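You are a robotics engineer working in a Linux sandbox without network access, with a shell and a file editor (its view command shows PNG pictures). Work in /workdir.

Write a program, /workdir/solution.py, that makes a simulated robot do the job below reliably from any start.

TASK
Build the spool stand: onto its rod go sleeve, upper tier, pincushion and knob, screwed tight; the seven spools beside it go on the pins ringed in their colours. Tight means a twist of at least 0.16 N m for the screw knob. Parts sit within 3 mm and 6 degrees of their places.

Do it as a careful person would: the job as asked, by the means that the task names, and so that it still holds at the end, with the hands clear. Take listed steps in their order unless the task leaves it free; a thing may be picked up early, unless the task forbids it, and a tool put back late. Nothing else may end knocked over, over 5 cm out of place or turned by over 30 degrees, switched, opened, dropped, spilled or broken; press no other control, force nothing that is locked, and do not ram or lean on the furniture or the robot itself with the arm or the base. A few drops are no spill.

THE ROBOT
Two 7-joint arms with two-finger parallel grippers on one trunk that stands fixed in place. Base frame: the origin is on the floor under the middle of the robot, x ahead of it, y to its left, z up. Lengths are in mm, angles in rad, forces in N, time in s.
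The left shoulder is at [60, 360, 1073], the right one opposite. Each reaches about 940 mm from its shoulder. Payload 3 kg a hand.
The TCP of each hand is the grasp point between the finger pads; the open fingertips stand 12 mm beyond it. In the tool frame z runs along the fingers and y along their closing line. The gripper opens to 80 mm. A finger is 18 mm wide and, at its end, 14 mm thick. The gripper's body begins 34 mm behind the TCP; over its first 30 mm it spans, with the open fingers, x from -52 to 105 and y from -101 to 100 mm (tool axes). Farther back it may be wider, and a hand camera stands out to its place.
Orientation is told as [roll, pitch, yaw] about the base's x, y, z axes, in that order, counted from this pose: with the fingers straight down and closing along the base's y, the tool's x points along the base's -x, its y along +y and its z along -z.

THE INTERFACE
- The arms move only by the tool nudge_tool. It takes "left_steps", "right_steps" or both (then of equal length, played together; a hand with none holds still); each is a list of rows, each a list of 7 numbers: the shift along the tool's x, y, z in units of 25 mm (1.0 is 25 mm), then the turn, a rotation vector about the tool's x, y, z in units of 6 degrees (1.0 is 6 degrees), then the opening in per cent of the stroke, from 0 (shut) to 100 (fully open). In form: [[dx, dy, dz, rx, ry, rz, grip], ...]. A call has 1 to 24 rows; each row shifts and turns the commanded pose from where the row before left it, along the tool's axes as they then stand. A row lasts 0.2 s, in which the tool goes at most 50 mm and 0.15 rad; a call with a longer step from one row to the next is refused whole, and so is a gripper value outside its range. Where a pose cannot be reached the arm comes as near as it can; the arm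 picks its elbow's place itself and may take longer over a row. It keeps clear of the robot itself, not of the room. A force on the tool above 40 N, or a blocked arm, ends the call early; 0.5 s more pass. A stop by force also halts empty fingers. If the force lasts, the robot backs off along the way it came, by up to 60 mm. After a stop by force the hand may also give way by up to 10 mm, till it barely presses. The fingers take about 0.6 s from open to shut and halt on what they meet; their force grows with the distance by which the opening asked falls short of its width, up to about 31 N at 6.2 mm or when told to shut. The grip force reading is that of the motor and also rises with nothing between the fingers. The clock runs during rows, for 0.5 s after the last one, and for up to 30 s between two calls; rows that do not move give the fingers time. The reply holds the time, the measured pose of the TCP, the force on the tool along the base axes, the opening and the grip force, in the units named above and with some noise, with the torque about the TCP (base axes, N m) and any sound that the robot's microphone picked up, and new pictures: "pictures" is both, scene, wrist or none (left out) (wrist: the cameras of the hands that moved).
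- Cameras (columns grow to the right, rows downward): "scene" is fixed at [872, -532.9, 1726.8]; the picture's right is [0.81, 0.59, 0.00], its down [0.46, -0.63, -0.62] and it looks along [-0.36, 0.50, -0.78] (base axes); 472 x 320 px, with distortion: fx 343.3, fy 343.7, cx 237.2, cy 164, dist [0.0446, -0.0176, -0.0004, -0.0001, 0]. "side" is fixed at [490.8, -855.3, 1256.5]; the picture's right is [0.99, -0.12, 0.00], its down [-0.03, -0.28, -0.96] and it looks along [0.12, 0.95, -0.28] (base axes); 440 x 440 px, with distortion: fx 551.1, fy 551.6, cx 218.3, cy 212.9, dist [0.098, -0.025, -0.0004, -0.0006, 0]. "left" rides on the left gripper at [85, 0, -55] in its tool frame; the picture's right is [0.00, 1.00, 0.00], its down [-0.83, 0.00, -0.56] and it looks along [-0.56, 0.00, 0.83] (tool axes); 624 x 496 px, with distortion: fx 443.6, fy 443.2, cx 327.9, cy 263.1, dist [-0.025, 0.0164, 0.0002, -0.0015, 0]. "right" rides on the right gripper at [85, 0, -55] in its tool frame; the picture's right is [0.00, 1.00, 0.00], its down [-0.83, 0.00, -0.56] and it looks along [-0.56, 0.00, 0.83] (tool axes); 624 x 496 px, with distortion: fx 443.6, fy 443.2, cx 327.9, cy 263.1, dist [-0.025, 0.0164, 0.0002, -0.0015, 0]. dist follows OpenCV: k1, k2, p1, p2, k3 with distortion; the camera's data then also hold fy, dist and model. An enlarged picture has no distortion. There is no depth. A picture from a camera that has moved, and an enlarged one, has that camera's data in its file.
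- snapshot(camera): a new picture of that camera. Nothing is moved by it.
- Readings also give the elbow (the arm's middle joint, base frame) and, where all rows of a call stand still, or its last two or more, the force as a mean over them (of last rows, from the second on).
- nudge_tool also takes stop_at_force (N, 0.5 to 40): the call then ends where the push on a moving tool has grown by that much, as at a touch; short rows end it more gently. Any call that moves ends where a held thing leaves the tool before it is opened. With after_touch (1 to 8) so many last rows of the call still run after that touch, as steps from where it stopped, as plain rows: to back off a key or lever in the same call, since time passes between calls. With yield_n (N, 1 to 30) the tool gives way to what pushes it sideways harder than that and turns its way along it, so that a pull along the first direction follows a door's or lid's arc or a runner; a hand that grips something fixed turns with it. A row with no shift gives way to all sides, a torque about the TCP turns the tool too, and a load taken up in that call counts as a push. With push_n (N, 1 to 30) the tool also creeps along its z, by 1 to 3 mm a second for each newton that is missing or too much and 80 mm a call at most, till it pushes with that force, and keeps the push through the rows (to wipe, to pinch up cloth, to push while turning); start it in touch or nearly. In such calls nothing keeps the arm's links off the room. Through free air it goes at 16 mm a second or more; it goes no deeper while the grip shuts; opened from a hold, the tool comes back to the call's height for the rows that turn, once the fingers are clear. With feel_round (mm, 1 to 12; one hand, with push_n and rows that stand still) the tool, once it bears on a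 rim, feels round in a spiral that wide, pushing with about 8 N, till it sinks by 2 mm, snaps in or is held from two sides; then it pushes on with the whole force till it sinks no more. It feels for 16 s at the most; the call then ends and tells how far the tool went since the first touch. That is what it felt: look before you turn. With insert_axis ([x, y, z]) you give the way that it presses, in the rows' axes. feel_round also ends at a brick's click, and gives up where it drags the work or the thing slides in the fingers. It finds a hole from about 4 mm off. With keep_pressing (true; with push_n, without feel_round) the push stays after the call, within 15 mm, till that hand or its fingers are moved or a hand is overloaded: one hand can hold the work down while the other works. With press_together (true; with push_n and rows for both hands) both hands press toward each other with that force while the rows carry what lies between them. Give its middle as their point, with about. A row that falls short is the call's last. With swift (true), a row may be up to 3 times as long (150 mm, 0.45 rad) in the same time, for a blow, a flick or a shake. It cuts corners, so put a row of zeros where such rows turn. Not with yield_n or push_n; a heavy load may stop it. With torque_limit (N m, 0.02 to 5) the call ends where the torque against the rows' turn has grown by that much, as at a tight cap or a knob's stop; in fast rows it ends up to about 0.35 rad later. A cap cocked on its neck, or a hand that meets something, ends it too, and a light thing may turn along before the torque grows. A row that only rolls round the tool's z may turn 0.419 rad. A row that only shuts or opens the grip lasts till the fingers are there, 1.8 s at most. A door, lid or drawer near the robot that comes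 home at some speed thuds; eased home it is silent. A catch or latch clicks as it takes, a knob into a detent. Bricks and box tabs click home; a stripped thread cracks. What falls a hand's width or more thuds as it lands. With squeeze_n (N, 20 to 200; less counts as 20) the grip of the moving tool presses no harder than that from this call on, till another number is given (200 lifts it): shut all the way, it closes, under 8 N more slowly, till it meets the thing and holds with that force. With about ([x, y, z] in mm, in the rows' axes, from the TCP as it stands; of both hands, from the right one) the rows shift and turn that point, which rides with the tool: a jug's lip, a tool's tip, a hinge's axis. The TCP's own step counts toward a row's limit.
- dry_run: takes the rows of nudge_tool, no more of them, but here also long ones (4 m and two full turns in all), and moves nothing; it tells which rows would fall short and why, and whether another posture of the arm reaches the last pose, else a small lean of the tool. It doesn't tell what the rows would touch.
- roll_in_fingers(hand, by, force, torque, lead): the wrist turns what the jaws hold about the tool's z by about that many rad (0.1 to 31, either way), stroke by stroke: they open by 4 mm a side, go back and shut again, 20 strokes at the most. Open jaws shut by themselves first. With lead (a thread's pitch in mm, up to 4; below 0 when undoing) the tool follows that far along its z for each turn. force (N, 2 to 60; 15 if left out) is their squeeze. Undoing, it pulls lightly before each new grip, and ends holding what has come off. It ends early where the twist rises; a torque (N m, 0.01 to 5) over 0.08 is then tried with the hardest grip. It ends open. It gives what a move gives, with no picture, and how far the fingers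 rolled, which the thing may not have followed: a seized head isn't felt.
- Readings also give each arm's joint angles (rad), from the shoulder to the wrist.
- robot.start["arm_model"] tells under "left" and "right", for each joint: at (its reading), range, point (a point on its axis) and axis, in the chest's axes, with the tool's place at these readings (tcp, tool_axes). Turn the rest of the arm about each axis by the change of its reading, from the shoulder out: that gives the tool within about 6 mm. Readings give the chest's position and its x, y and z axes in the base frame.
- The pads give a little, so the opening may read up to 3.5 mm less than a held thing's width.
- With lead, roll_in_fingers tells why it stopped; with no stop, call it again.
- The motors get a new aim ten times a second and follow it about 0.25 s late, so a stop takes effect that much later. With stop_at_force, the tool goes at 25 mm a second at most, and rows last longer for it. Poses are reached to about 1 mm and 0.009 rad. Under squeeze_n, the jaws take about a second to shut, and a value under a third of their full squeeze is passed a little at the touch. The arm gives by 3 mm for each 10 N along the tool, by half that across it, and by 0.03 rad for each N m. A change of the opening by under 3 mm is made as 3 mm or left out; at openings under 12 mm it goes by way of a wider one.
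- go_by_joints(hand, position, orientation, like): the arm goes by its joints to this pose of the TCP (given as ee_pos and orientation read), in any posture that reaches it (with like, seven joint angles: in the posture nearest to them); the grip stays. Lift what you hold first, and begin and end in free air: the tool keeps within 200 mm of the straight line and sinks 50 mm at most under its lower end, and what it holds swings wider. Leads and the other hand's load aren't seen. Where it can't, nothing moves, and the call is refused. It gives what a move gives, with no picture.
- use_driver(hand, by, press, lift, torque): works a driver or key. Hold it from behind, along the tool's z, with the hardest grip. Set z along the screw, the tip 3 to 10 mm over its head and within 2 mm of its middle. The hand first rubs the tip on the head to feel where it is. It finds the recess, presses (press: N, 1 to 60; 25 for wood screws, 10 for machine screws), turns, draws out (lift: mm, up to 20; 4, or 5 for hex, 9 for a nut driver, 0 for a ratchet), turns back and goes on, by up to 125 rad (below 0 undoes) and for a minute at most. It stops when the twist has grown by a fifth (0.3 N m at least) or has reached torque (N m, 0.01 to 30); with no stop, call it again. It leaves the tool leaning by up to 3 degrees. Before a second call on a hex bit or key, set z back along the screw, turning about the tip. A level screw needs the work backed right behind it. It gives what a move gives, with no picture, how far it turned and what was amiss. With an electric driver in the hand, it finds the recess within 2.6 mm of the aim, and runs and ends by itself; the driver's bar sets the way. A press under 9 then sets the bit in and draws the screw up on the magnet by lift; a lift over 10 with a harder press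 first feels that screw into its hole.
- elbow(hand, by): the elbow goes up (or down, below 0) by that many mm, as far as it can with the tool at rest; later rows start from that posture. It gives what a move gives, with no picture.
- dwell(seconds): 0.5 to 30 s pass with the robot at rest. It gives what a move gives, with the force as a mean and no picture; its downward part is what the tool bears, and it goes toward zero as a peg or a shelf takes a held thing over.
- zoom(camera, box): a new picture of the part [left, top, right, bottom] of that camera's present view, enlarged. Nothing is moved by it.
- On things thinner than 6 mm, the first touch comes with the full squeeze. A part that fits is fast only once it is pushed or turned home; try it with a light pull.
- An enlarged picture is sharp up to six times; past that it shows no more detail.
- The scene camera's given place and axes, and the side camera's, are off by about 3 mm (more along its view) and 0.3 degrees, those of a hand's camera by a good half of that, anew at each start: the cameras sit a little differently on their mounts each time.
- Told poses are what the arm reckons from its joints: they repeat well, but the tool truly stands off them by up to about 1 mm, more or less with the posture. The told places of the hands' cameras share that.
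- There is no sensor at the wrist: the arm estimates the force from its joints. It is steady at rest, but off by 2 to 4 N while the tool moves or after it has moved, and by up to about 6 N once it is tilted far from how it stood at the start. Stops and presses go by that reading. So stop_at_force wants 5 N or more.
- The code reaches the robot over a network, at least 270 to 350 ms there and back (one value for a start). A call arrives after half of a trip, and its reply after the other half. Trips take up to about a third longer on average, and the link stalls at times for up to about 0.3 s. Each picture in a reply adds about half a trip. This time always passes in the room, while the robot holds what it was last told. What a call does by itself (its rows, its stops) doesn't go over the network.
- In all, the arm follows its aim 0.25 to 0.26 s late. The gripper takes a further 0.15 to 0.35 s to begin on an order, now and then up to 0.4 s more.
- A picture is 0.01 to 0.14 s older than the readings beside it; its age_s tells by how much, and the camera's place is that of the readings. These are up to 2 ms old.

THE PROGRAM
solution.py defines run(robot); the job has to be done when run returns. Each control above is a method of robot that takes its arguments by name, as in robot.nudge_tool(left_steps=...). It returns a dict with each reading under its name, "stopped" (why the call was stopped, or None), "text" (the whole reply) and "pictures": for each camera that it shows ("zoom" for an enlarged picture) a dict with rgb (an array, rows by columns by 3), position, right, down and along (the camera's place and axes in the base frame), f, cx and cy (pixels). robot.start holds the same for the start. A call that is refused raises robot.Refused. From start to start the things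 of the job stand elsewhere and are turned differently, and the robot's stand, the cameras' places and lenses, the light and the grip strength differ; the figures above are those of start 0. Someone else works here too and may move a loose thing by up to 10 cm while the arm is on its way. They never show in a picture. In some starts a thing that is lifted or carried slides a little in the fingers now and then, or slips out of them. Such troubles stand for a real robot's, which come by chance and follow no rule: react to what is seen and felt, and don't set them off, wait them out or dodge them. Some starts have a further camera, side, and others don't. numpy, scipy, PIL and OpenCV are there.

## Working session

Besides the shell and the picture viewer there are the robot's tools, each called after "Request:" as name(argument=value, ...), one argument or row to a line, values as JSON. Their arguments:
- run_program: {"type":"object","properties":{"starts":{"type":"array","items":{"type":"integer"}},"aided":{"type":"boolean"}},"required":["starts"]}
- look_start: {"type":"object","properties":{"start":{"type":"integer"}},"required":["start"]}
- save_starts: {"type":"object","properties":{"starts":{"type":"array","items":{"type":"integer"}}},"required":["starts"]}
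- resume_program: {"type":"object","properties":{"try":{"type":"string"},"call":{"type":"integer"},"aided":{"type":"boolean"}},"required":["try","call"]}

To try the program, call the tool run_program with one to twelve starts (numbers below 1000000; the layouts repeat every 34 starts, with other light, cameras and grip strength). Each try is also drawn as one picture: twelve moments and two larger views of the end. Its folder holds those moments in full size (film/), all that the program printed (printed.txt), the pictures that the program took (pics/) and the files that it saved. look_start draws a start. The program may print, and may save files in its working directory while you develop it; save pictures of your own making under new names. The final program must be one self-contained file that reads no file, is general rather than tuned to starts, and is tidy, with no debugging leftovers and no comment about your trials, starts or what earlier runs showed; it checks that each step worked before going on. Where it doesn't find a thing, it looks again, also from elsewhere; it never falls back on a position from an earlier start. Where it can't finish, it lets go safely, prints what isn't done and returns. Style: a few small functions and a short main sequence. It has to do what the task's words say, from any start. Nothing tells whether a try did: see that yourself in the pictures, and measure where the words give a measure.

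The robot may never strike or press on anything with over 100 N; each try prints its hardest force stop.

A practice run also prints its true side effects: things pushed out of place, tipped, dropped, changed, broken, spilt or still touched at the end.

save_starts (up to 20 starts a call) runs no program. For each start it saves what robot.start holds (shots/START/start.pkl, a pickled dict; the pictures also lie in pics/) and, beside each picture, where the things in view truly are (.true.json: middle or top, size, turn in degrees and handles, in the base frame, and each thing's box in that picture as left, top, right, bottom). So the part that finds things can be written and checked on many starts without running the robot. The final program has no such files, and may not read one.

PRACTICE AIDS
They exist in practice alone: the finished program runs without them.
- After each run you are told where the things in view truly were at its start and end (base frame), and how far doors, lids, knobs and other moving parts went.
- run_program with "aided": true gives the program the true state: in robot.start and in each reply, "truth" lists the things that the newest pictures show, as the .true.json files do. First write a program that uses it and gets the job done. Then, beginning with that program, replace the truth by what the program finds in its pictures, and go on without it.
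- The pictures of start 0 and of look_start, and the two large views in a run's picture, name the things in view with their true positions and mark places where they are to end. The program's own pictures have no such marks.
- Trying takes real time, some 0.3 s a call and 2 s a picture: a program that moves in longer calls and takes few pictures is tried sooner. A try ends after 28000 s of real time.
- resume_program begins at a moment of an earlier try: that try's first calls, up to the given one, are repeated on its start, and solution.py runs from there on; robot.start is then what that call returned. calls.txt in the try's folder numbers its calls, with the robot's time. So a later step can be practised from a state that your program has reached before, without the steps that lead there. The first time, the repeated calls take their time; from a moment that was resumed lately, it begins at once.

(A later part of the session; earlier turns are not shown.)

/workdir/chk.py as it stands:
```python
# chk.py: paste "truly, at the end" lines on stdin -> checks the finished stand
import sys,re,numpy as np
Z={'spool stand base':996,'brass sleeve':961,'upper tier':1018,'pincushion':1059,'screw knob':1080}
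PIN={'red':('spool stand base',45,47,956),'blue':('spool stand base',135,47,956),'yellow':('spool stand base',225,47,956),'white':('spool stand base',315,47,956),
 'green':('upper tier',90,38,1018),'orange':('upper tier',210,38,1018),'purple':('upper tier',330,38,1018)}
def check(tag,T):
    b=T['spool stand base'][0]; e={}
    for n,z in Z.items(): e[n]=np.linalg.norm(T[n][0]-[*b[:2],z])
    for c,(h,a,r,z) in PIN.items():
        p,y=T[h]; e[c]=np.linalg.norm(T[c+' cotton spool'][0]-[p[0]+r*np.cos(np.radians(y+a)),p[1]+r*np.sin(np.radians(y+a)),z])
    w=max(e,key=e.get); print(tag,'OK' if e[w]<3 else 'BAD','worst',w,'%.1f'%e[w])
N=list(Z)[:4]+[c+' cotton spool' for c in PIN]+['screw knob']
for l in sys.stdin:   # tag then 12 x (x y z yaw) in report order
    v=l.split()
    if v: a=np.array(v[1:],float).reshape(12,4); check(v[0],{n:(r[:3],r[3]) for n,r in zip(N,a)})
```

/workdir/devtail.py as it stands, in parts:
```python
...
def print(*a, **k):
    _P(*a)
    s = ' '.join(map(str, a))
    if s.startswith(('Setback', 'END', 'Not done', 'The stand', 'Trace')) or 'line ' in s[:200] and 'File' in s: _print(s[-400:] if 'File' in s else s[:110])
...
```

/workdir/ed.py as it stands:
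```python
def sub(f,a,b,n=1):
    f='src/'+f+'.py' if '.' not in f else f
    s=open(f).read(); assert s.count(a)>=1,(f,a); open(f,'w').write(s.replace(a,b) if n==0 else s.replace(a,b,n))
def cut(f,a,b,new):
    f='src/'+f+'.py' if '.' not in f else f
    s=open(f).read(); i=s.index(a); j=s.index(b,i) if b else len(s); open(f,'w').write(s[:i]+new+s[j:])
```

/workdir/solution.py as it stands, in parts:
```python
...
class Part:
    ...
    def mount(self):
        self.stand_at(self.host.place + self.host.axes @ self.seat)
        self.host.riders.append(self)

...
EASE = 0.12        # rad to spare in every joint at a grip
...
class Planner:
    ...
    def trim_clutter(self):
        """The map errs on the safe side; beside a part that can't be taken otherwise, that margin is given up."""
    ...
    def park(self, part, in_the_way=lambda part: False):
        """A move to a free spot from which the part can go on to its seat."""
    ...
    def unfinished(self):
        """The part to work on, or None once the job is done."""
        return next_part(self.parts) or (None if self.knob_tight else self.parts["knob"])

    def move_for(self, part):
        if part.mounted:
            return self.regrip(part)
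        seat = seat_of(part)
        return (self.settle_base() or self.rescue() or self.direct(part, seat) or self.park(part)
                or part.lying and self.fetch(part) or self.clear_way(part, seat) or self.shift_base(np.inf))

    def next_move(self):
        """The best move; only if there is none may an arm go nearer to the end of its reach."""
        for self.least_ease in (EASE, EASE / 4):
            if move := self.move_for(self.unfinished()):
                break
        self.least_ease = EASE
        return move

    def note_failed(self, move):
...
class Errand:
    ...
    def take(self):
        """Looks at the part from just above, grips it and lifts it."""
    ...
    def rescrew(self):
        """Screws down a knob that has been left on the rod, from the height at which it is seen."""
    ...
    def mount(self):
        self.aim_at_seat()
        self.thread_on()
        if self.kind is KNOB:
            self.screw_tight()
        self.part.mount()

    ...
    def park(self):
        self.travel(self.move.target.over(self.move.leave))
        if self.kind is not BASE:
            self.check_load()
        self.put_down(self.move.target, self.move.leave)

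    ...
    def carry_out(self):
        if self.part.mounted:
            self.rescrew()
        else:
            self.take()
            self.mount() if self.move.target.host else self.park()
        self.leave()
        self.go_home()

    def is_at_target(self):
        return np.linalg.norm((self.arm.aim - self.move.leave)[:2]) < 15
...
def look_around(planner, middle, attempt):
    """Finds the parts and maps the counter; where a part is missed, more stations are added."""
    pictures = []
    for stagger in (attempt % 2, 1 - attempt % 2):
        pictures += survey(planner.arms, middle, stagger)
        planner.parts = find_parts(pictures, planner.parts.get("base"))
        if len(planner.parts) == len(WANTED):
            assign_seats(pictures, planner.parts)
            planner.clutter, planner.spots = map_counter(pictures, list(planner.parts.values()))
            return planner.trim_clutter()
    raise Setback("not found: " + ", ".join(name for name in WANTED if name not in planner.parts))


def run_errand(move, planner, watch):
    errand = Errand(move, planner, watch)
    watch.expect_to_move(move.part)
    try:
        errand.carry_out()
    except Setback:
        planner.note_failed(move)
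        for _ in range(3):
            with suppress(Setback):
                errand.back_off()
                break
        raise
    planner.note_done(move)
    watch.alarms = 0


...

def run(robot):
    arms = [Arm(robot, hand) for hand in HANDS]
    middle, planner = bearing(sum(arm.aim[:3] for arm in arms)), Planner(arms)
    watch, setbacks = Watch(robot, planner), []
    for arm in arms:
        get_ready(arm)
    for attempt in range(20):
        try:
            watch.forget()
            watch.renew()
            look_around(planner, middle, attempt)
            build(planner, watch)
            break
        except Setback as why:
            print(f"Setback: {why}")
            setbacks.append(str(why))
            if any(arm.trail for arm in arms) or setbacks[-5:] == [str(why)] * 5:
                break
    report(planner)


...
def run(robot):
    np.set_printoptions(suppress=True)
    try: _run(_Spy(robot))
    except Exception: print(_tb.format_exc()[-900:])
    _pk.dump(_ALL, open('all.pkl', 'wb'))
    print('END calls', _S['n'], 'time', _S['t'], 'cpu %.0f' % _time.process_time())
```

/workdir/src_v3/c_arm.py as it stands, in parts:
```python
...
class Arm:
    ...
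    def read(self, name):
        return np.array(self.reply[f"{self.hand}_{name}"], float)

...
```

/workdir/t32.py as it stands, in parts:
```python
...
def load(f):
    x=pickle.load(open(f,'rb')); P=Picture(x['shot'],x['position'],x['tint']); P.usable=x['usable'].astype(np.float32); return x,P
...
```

```bash
cd /workdir && export OMP_NUM_THREADS=1; python chk.py <<'E'
207 604 -69 996 -17 604 -69 961 0 604 -70 1018 -162 604 -70 1059 0 645 -47 956 0 582 -28 956 0 563 -92 956 0 626 -110 956 0 614 -106 1018 0 628 -41 1018 0 566 -61 1018 0 604 -69 1080 0
211 664 27 996 -162 664 27 961 0 663 27 1018 -174 663 27 1059 0 643 -15 956 0 705 6 956 0 685 68 956 0 622 48 956 0 667 -12 1018 0 694 48 1018 0 628 42 1018 0 664 27 1080 0
215 673 -44 996 116 672 -45 961 0 672 -44 1018 -21 673 -44 1059 0 628 -29 956 0 657 -88 956 0 716 -59 956 0 688 -1 956 0 685 -8 1018 0 635 -50 1018 0 695 -74 1018 0 673 -44 1080 0
216 651 40 996 -167 650 39 961 0 650 40 1018 -41 651 40 1059 0 625 0 956 0 690 15 956 0 676 79 956 0 611 64 956 0 675 69 1018 0 613 48 1018 0 663 4 1018 0 651 40 1080 0
217 712 -192 996 82 712 -193 961 0 712 -193 1018 70 712 -192 1059 0 684 -154 956 0 674 -221 956 0 740 -230 956 0 749 -164 956 0 676 -181 1018 0 718 -230 1018 0 740 -168 1018 0 712 -192 1080 0
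219 659 -160 996 98 659 -160 961 0 659 -160 1018 77 659 -160 1059 0 622 -132 956 0 632 -198 956 0 697 -188 956 0 688 -123 956 0 622 -152 1018 0 670 -196 1018 0 684 -133 1018 0 659 -160 1080 0
221 668 -56 996 -86 668 -55 961 0 668 -55 1018 -160 668 -55 1059 0 703 -86 956 0 699 -20 956 0 633 -25 956 0 638 -91 956 0 681 -91 1018 0 692 -26 1018 0 631 -48 1018 0 668 -56 1080 0
222 660 -97 996 -172 660 -96 961 0 660 -96 1018 -38 660 -97 1059 0 632 -134 956 0 697 -125 956 0 688 -59 956 0 623 -69 956 0 683 -66 1018 0 623 -91 1018 0 675 -131 1018 0 660 -97 1080 0
223 732 22 996 -91 732 22 961 0 732 23 1018 -145 732 23 1059 0 765 -12 956 0 766 55 956 0 700 57 956 0 698 -10 956 0 754 -9 1018 0 749 57 1018 0 695 19 1018 0 732 22 1080 0
225 504 408 996 123 504 407 961 0 505 408 1018 -111 505 408 1059 0 458 418 956 0 495 361 956 0 550 398 956 0 514 453 956 0 541 394 1018 0 499 445 1018 0 476 384 1018 0 504 408 1080 0
232 690 -120 996 -92 690 -121 961 0 690 -121 1018 -162 690 -121 1059 0 722 -154 956 0 725 -88 956 0 658 -86 956 0 656 -152 956 0 702 -157 1018 0 716 -93 1018 0 653 -113 1018 0 690 -120 1080 0
235 753 -100 996 -180 753 -100 961 0 753 -101 1018 -155 753 -100 1059 0 720 -134 956 0 787 -134 956 0 786 -67 956 0 719 -68 956 0 769 -134 1018 0 775 -70 1018 0 716 -98 1018 0 753 -100 1080 0
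E
python - <<'E'
import pickle,glob,re
for d in sorted(glob.glob('runs/026_*')):
    A=pickle.load(open(d+'/all.pkl','rb')); L=open(d+'/log.txt').read()
    m=L.split('MOVE call')[-1]
    print(d[-3:],re.findall(r'lowered left (\S+)',m),[(round(r['fingers rolled'],1),'S' if r['stopped'] else '') for n,a,k,r in A if a=='roll_in_fingers'],re.findall(r'TWIST (.*)',m))
E
grep -E "^MOVE|^Setback|^scene|watch" runs/026_start222/log.txt | cut -c1-150 | sed -n 1,14p; grep -B3 -A1 "^Setback" runs/026_start219/log.txt | cut -c1-150
```

```text
207 OK worst green 1.7
211 OK worst orange 1.4
215 OK worst white 1.5
216 OK worst brass sleeve 1.4
217 OK worst purple 1.2
219 OK worst blue 1.4
221 OK worst brass sleeve 1.0
222 OK worst brass sleeve 1.0
223 OK worst yellow 1.4
225 OK worst blue 1.3
232 OK worst brass sleeve 1.0
235 OK worst white 1.5
207 ['10.0', '8.7'] [(14.0, ''), (15.5, ''), (7.4, 'S')] ['True 28:-0.11 27:-0.14 24:-0.02 21:0.06 17:0.20 14:0.34 10:0.30 6:0.16 3:0.18 -1:0.10 -4:0.23 -8:0.27 -11:0.45 -14:0.48 -16:0.03']
211 ['11.7', '8.7'] [(13.8, ''), (12.6, ''), (10.8, 'S')] ['True 20:0.06 20:0.08 17:0.22 13:0.29 10:0.28 6:0.26 3:0.23 -1:0.45 -4:0.60 -5:0.17']
215 ['8.6'] [(13.8, ''), (12.6, ''), (10.8, 'S')] ['True 20:-0.20 21:-0.19 17:0.12 14:0.16 10:0.16 6:0.21 3:0.11 -0:0.01S -1:-0.05S -1:0.10']
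216 ['11.1', '8.9'] [(16.8, ''), (15.5, ''), (5.0, 'S')] ['True 20:-0.27 20:-0.21 17:0.03 14:-0.12 10:-0.02 6:0.14 3:0.24 -1:0.13 -3:-0.13S -3:-0.09S -3:-0.01']
217 ['8.3'] [(14.0, ''), (15.9, ''), (7.2, 'S'), (0.0, 'S')] ['False 20:-0.33 20:-0.41 17:-0.16 13:-0.05 10:-0.01 6:-0.04 3:0.06 -1:-0.02 -4:0.19 -8:0.22 -12:0.22 -15:0.11 -19:0.13 -23:0.09 -23:-0.21']
219 ['8.4'] [(14.0, ''), (12.6, ''), (10.4, 'S')] ['True 20:-0.10 20:-0.18 17:0.00 13:0.06 10:0.16 6:0.20 2:0.12 -1:0.22 -5:0.34 -8:0.34 -9:0.10']
221 ['11.6', '8.6'] [(16.9, ''), (12.6, ''), (7.3, 'S'), (0.0, 'S')] ['False 20:0.01 20:0.03 17:0.07 13:0.11 9:0.18 6:0.20 3:0.31 -1:0.24 -4:0.50 -8:0.18 -12:0.31 -16:0.08 -19:0.04 -23:0.08 -23:0.01']
222 ['12.5', '9.7'] [(13.8, ''), (15.7, ''), (7.7, 'S')] ['True 20:0.05 20:0.01 17:0.30 13:0.36 10:0.29 6:0.36 3:0.38 -1:0.40 -4:0.58 -8:0.58 -9:0.16']
223 ['8.4'] [(13.5, ''), (12.6, ''), (11.1, 'S')] ['True 20:-0.07 20:-0.05 17:0.19 13:0.19 10:0.28 6:0.20 3:0.21 -1:0.24 -5:0.20 -9:-0.04 -12:0.07 -15:-0.07S -15:-0.07S -15:-0.05']
225 ['8.3'] [(16.6, ''), (12.6, ''), (8.2, 'S')] ['True 20:-0.03 20:-0.06 17:0.07 13:0.09 10:0.23 6:0.16 3:0.26 -1:0.34 -5:0.18 -9:0.13 -12:0.21 -15:0.44 -18:0.67 -19:0.07']
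232 ['8.2'] [(14.0, ''), (15.7, ''), (7.5, 'S'), (0.0, 'S')] ['False 20:-0.07 20:-0.05 17:0.06 13:0.08 10:0.08 6:0.09 3:0.13 -1:0.26 -4:0.23 -8:0.24 -12:0.28 -16:0.23 -19:0.14 -23:0.07 -23:-0.10']
235 ['8.8'] [(14.0, ''), (15.7, ''), (7.3, 'S')] ['True 20:-0.11 20:-0.06 17:0.02 13:0.19 10:0.26 6:0.25 3:0.35 -1:0.32 -3:-0.08S -4:0.03S -4:0.02']
scene 37 12 base [746. -84.] tier [ 783. -283.] pinc [ 655. -263.] yell [605. 195.] oran [663.  36.] red  [690. 161.] gree [712. 303.] purp [718. 104.
MOVE call 38 sleeve seat right take [ 667. -342.  956.  -75.  -70.] leave [747. -90. 980. -75. -70.] cost 9
MOVE call 70 blue spool seat right take [834.  31. 947.   0.  30.] leave [ 779. -118.  971.   98.   30.] cost 10
Setback: the fingers missed the blue spool
scene 117 12 base [746. -84.] slee^ [746. -84.] tier [ 783. -283.] pinc [ 655. -263.] yell [605. 196.] oran [663.  36.] red  [690. 161.] gree [712. 30
MOVE call 118 base PARK right take [ 746.  -84. 1068.    0.   20.] leave [ 706. -100. 1068.    0.   20.] cost 1
MOVE call 135 white spool PARK left take [800. 164. 947.   0.   0.] leave [625. -16. 947.   0.   0.] cost 2
MOVE call 157 purple spool PARK left take [718. 104. 947. -15.   0.] leave [645. 104. 947. -15.   0.] cost 1
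MOVE call 177 white spool PARK left take [624. -15. 947.   0.   0.] leave [765. 224. 947.   0.   0.] cost 2
MOVE call 199 base PARK right take [ 704. -100. 1068.    0.    0.] leave [ 661.  -95. 1068.    0.    0.] cost 0
Setback: there is no way to mount the blue spool
scene 244 12 base [661. -97.] slee^ [661. -97.] tier [ 783. -283.] pinc [ 655. -263.] yell [605. 196.] purp [646. 103.] oran [663.  36.] red  [690. 16
MOVE call 245 blue spool PARK left take [ 881.   37.  948. -195.  -70.] leave [633. 334. 948.  68. -70.] cost 20
MOVE call 270 blue spool seat right take [629. 323. 947.  60.  40.] leave [ 699. -131.  971.   98.   40.] cost 3
   !! watch 43 [('base', 0.26)]
   45 way to [ 252. -360. 1265.    0.    0.] level 1265
   45 way to [ 252. -360. 1265.    0.    0.] level 1265
Setback: the base seems to have been moved
scene 81 12 base [ 700. -147.] tier [ 730. -293.] pinc [786. -87.] yell [585. 182.] red  [610.  73.] oran [646. -18.] blue [714. -26.] purp [739.  85.
```

```bash
cd /workdir && export OMP_NUM_THREADS=1; grep -h "!! text" runs/026_*/log.txt | sed 's/[0-9]\+//' | sort | uniq -c; rm -rf src_v4; cp -r src src_v4; python - <<'E'
from ed import *
sub('i_work','''        if self.part.mounted:
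            self.rescrew()
        else:
            self.take()
            self.mount() if self.move.target.host else self.park()
''','''        if self.part.mounted:
            self.rescrew()
        elif self.move.target.host:
            self.take()
            self.mount()
        else:
            self.take()
            self.park()
''')
sub('j_main','''            return planner.trim_clutter()
''','''            planner.trim_clutter()
            return
''')
sub('h_order','''        for self.least_ease in (EASE, EASE / 4):
            if move := self.move_for(self.unfinished()):
                break
        self.least_ease = EASE
        return move
''','''        move = self.move_for(self.unfinished())
        if not move:
            self.least_ease = EASE / 4
            move = self.move_for(self.unfinished())
            self.least_ease = EASE
        return move
''')
sub('j_main','''def run_errand(move, planner, watch):
''','''def run_errand(move, planner, watch):
    """Carries out a move; after a setback the hand lets go safely and withdraws."""
''')
sub('j_main','''def run(robot):
''','''def run(robot):
    """Looks and builds; after each setback it looks again and goes on from what it finds."""
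''')
E
cat src/*.py > solution.py; python - <<'E'
import ast,re,collections
s=open('/workdir/solution.py').read(); t=ast.parse(s)
names=collections.Counter(n.id for n in ast.walk(t) if isinstance(n,ast.Name) and isinstance(n.ctx,ast.Load))+collections.Counter(n.attr for n in ast.walk(t) if isinstance(n,ast.Attribute) and isinstance(n.ctx,ast.Load))
defs=[a.asname or a.name for n in ast.walk(t) if isinstance(n,(ast.Import,ast.ImportFrom)) for a in n.names]+[n.name for n in ast.walk(t) if isinstance(n,(ast.FunctionDef,ast.ClassDef))]+[x.id for n in t.body if isinstance(n,ast.Assign) for x in n.targets if isinstance(x,ast.Name)]
print('unused',[d for d in defs if not names[d]])
top=[n.name for n in t.body if isinstance(n,(ast.FunctionDef,ast.ClassDef))]; print('dups',[k for k,v in collections.Counter(top).items() if v>1])
print('lines',s.count('\n'),'long',[i for i,l in enumerate(s.split('\n'),1) if len(l)>120],'longest fn',max((n.end_lineno-n.lineno,n.name) for n in ast.walk(t) if isinstance(n,ast.FunctionDef)))
print([l.strip() for l in s.split('\n') if re.search(r'truth|open\(|pickle|trial|debug|TODO|print\(|sleep',l)])
E
python plan_test.py 9 31 | cut -c1-200; tail -42 solution.py
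```

```text
      2    !! text  heard: thud
unused ['run', '__deepcopy__']
dups []
lines 1904 long [] longest fn (23, 'vantage')
['print("Not done: " + "; ".join(undone) if undone else "The stand is built and its knob is tight.")', 'print(f"Setback: {why}")']
9 31s trim0 *base43:R20(1)
31 34s trim0 *base43:R20(1) *gree:L40(7)
            raise Setback(f"there is no way to mount the {part.name}")
        run_errand(move, planner, watch)
        watch.renew(move.part)
    raise Setback("the moves lead nowhere")


def report(planner):
    undone = [f"the {name} is not mounted" for name in WANTED
              if name != "base" and not (name in planner.parts and planner.parts[name].mounted)]
    undone += ["the knob is not known to be tight"] * (not planner.knob_tight)
    print("Not done: " + "; ".join(undone) if undone else "The stand is built and its knob is tight.")


def get_ready(arm):
    """Takes a first picture, from which the hand's camera learns its place, and goes to rest."""
    with suppress(Setback):
        arm.move([*arm.aim[:2], max(arm.aim[2], 1230), 0, 0])
        arm.picture()
        arm.move(arm.rest)
        arm.take_rest_posture()


def run(robot):
    """Looks and builds; after each setback it looks again and goes on from what it finds."""
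    arms = [Arm(robot, hand) for hand in HANDS]
    middle, planner = bearing(sum(arm.aim[:3] for arm in arms)), Planner(arms)
    watch, setbacks = Watch(robot, planner), []
    for arm in arms:
        get_ready(arm)
    for attempt in range(20):
        try:
            watch.forget()
            watch.renew()
            look_around(planner, middle, attempt)
            build(planner, watch)
            break
        except Setback as why:
            print(f"Setback: {why}")
            setbacks.append(str(why))
            if any(arm.trail for arm in arms) or setbacks[-5:] == [str(why)] * 5:
                break
    report(planner)
```

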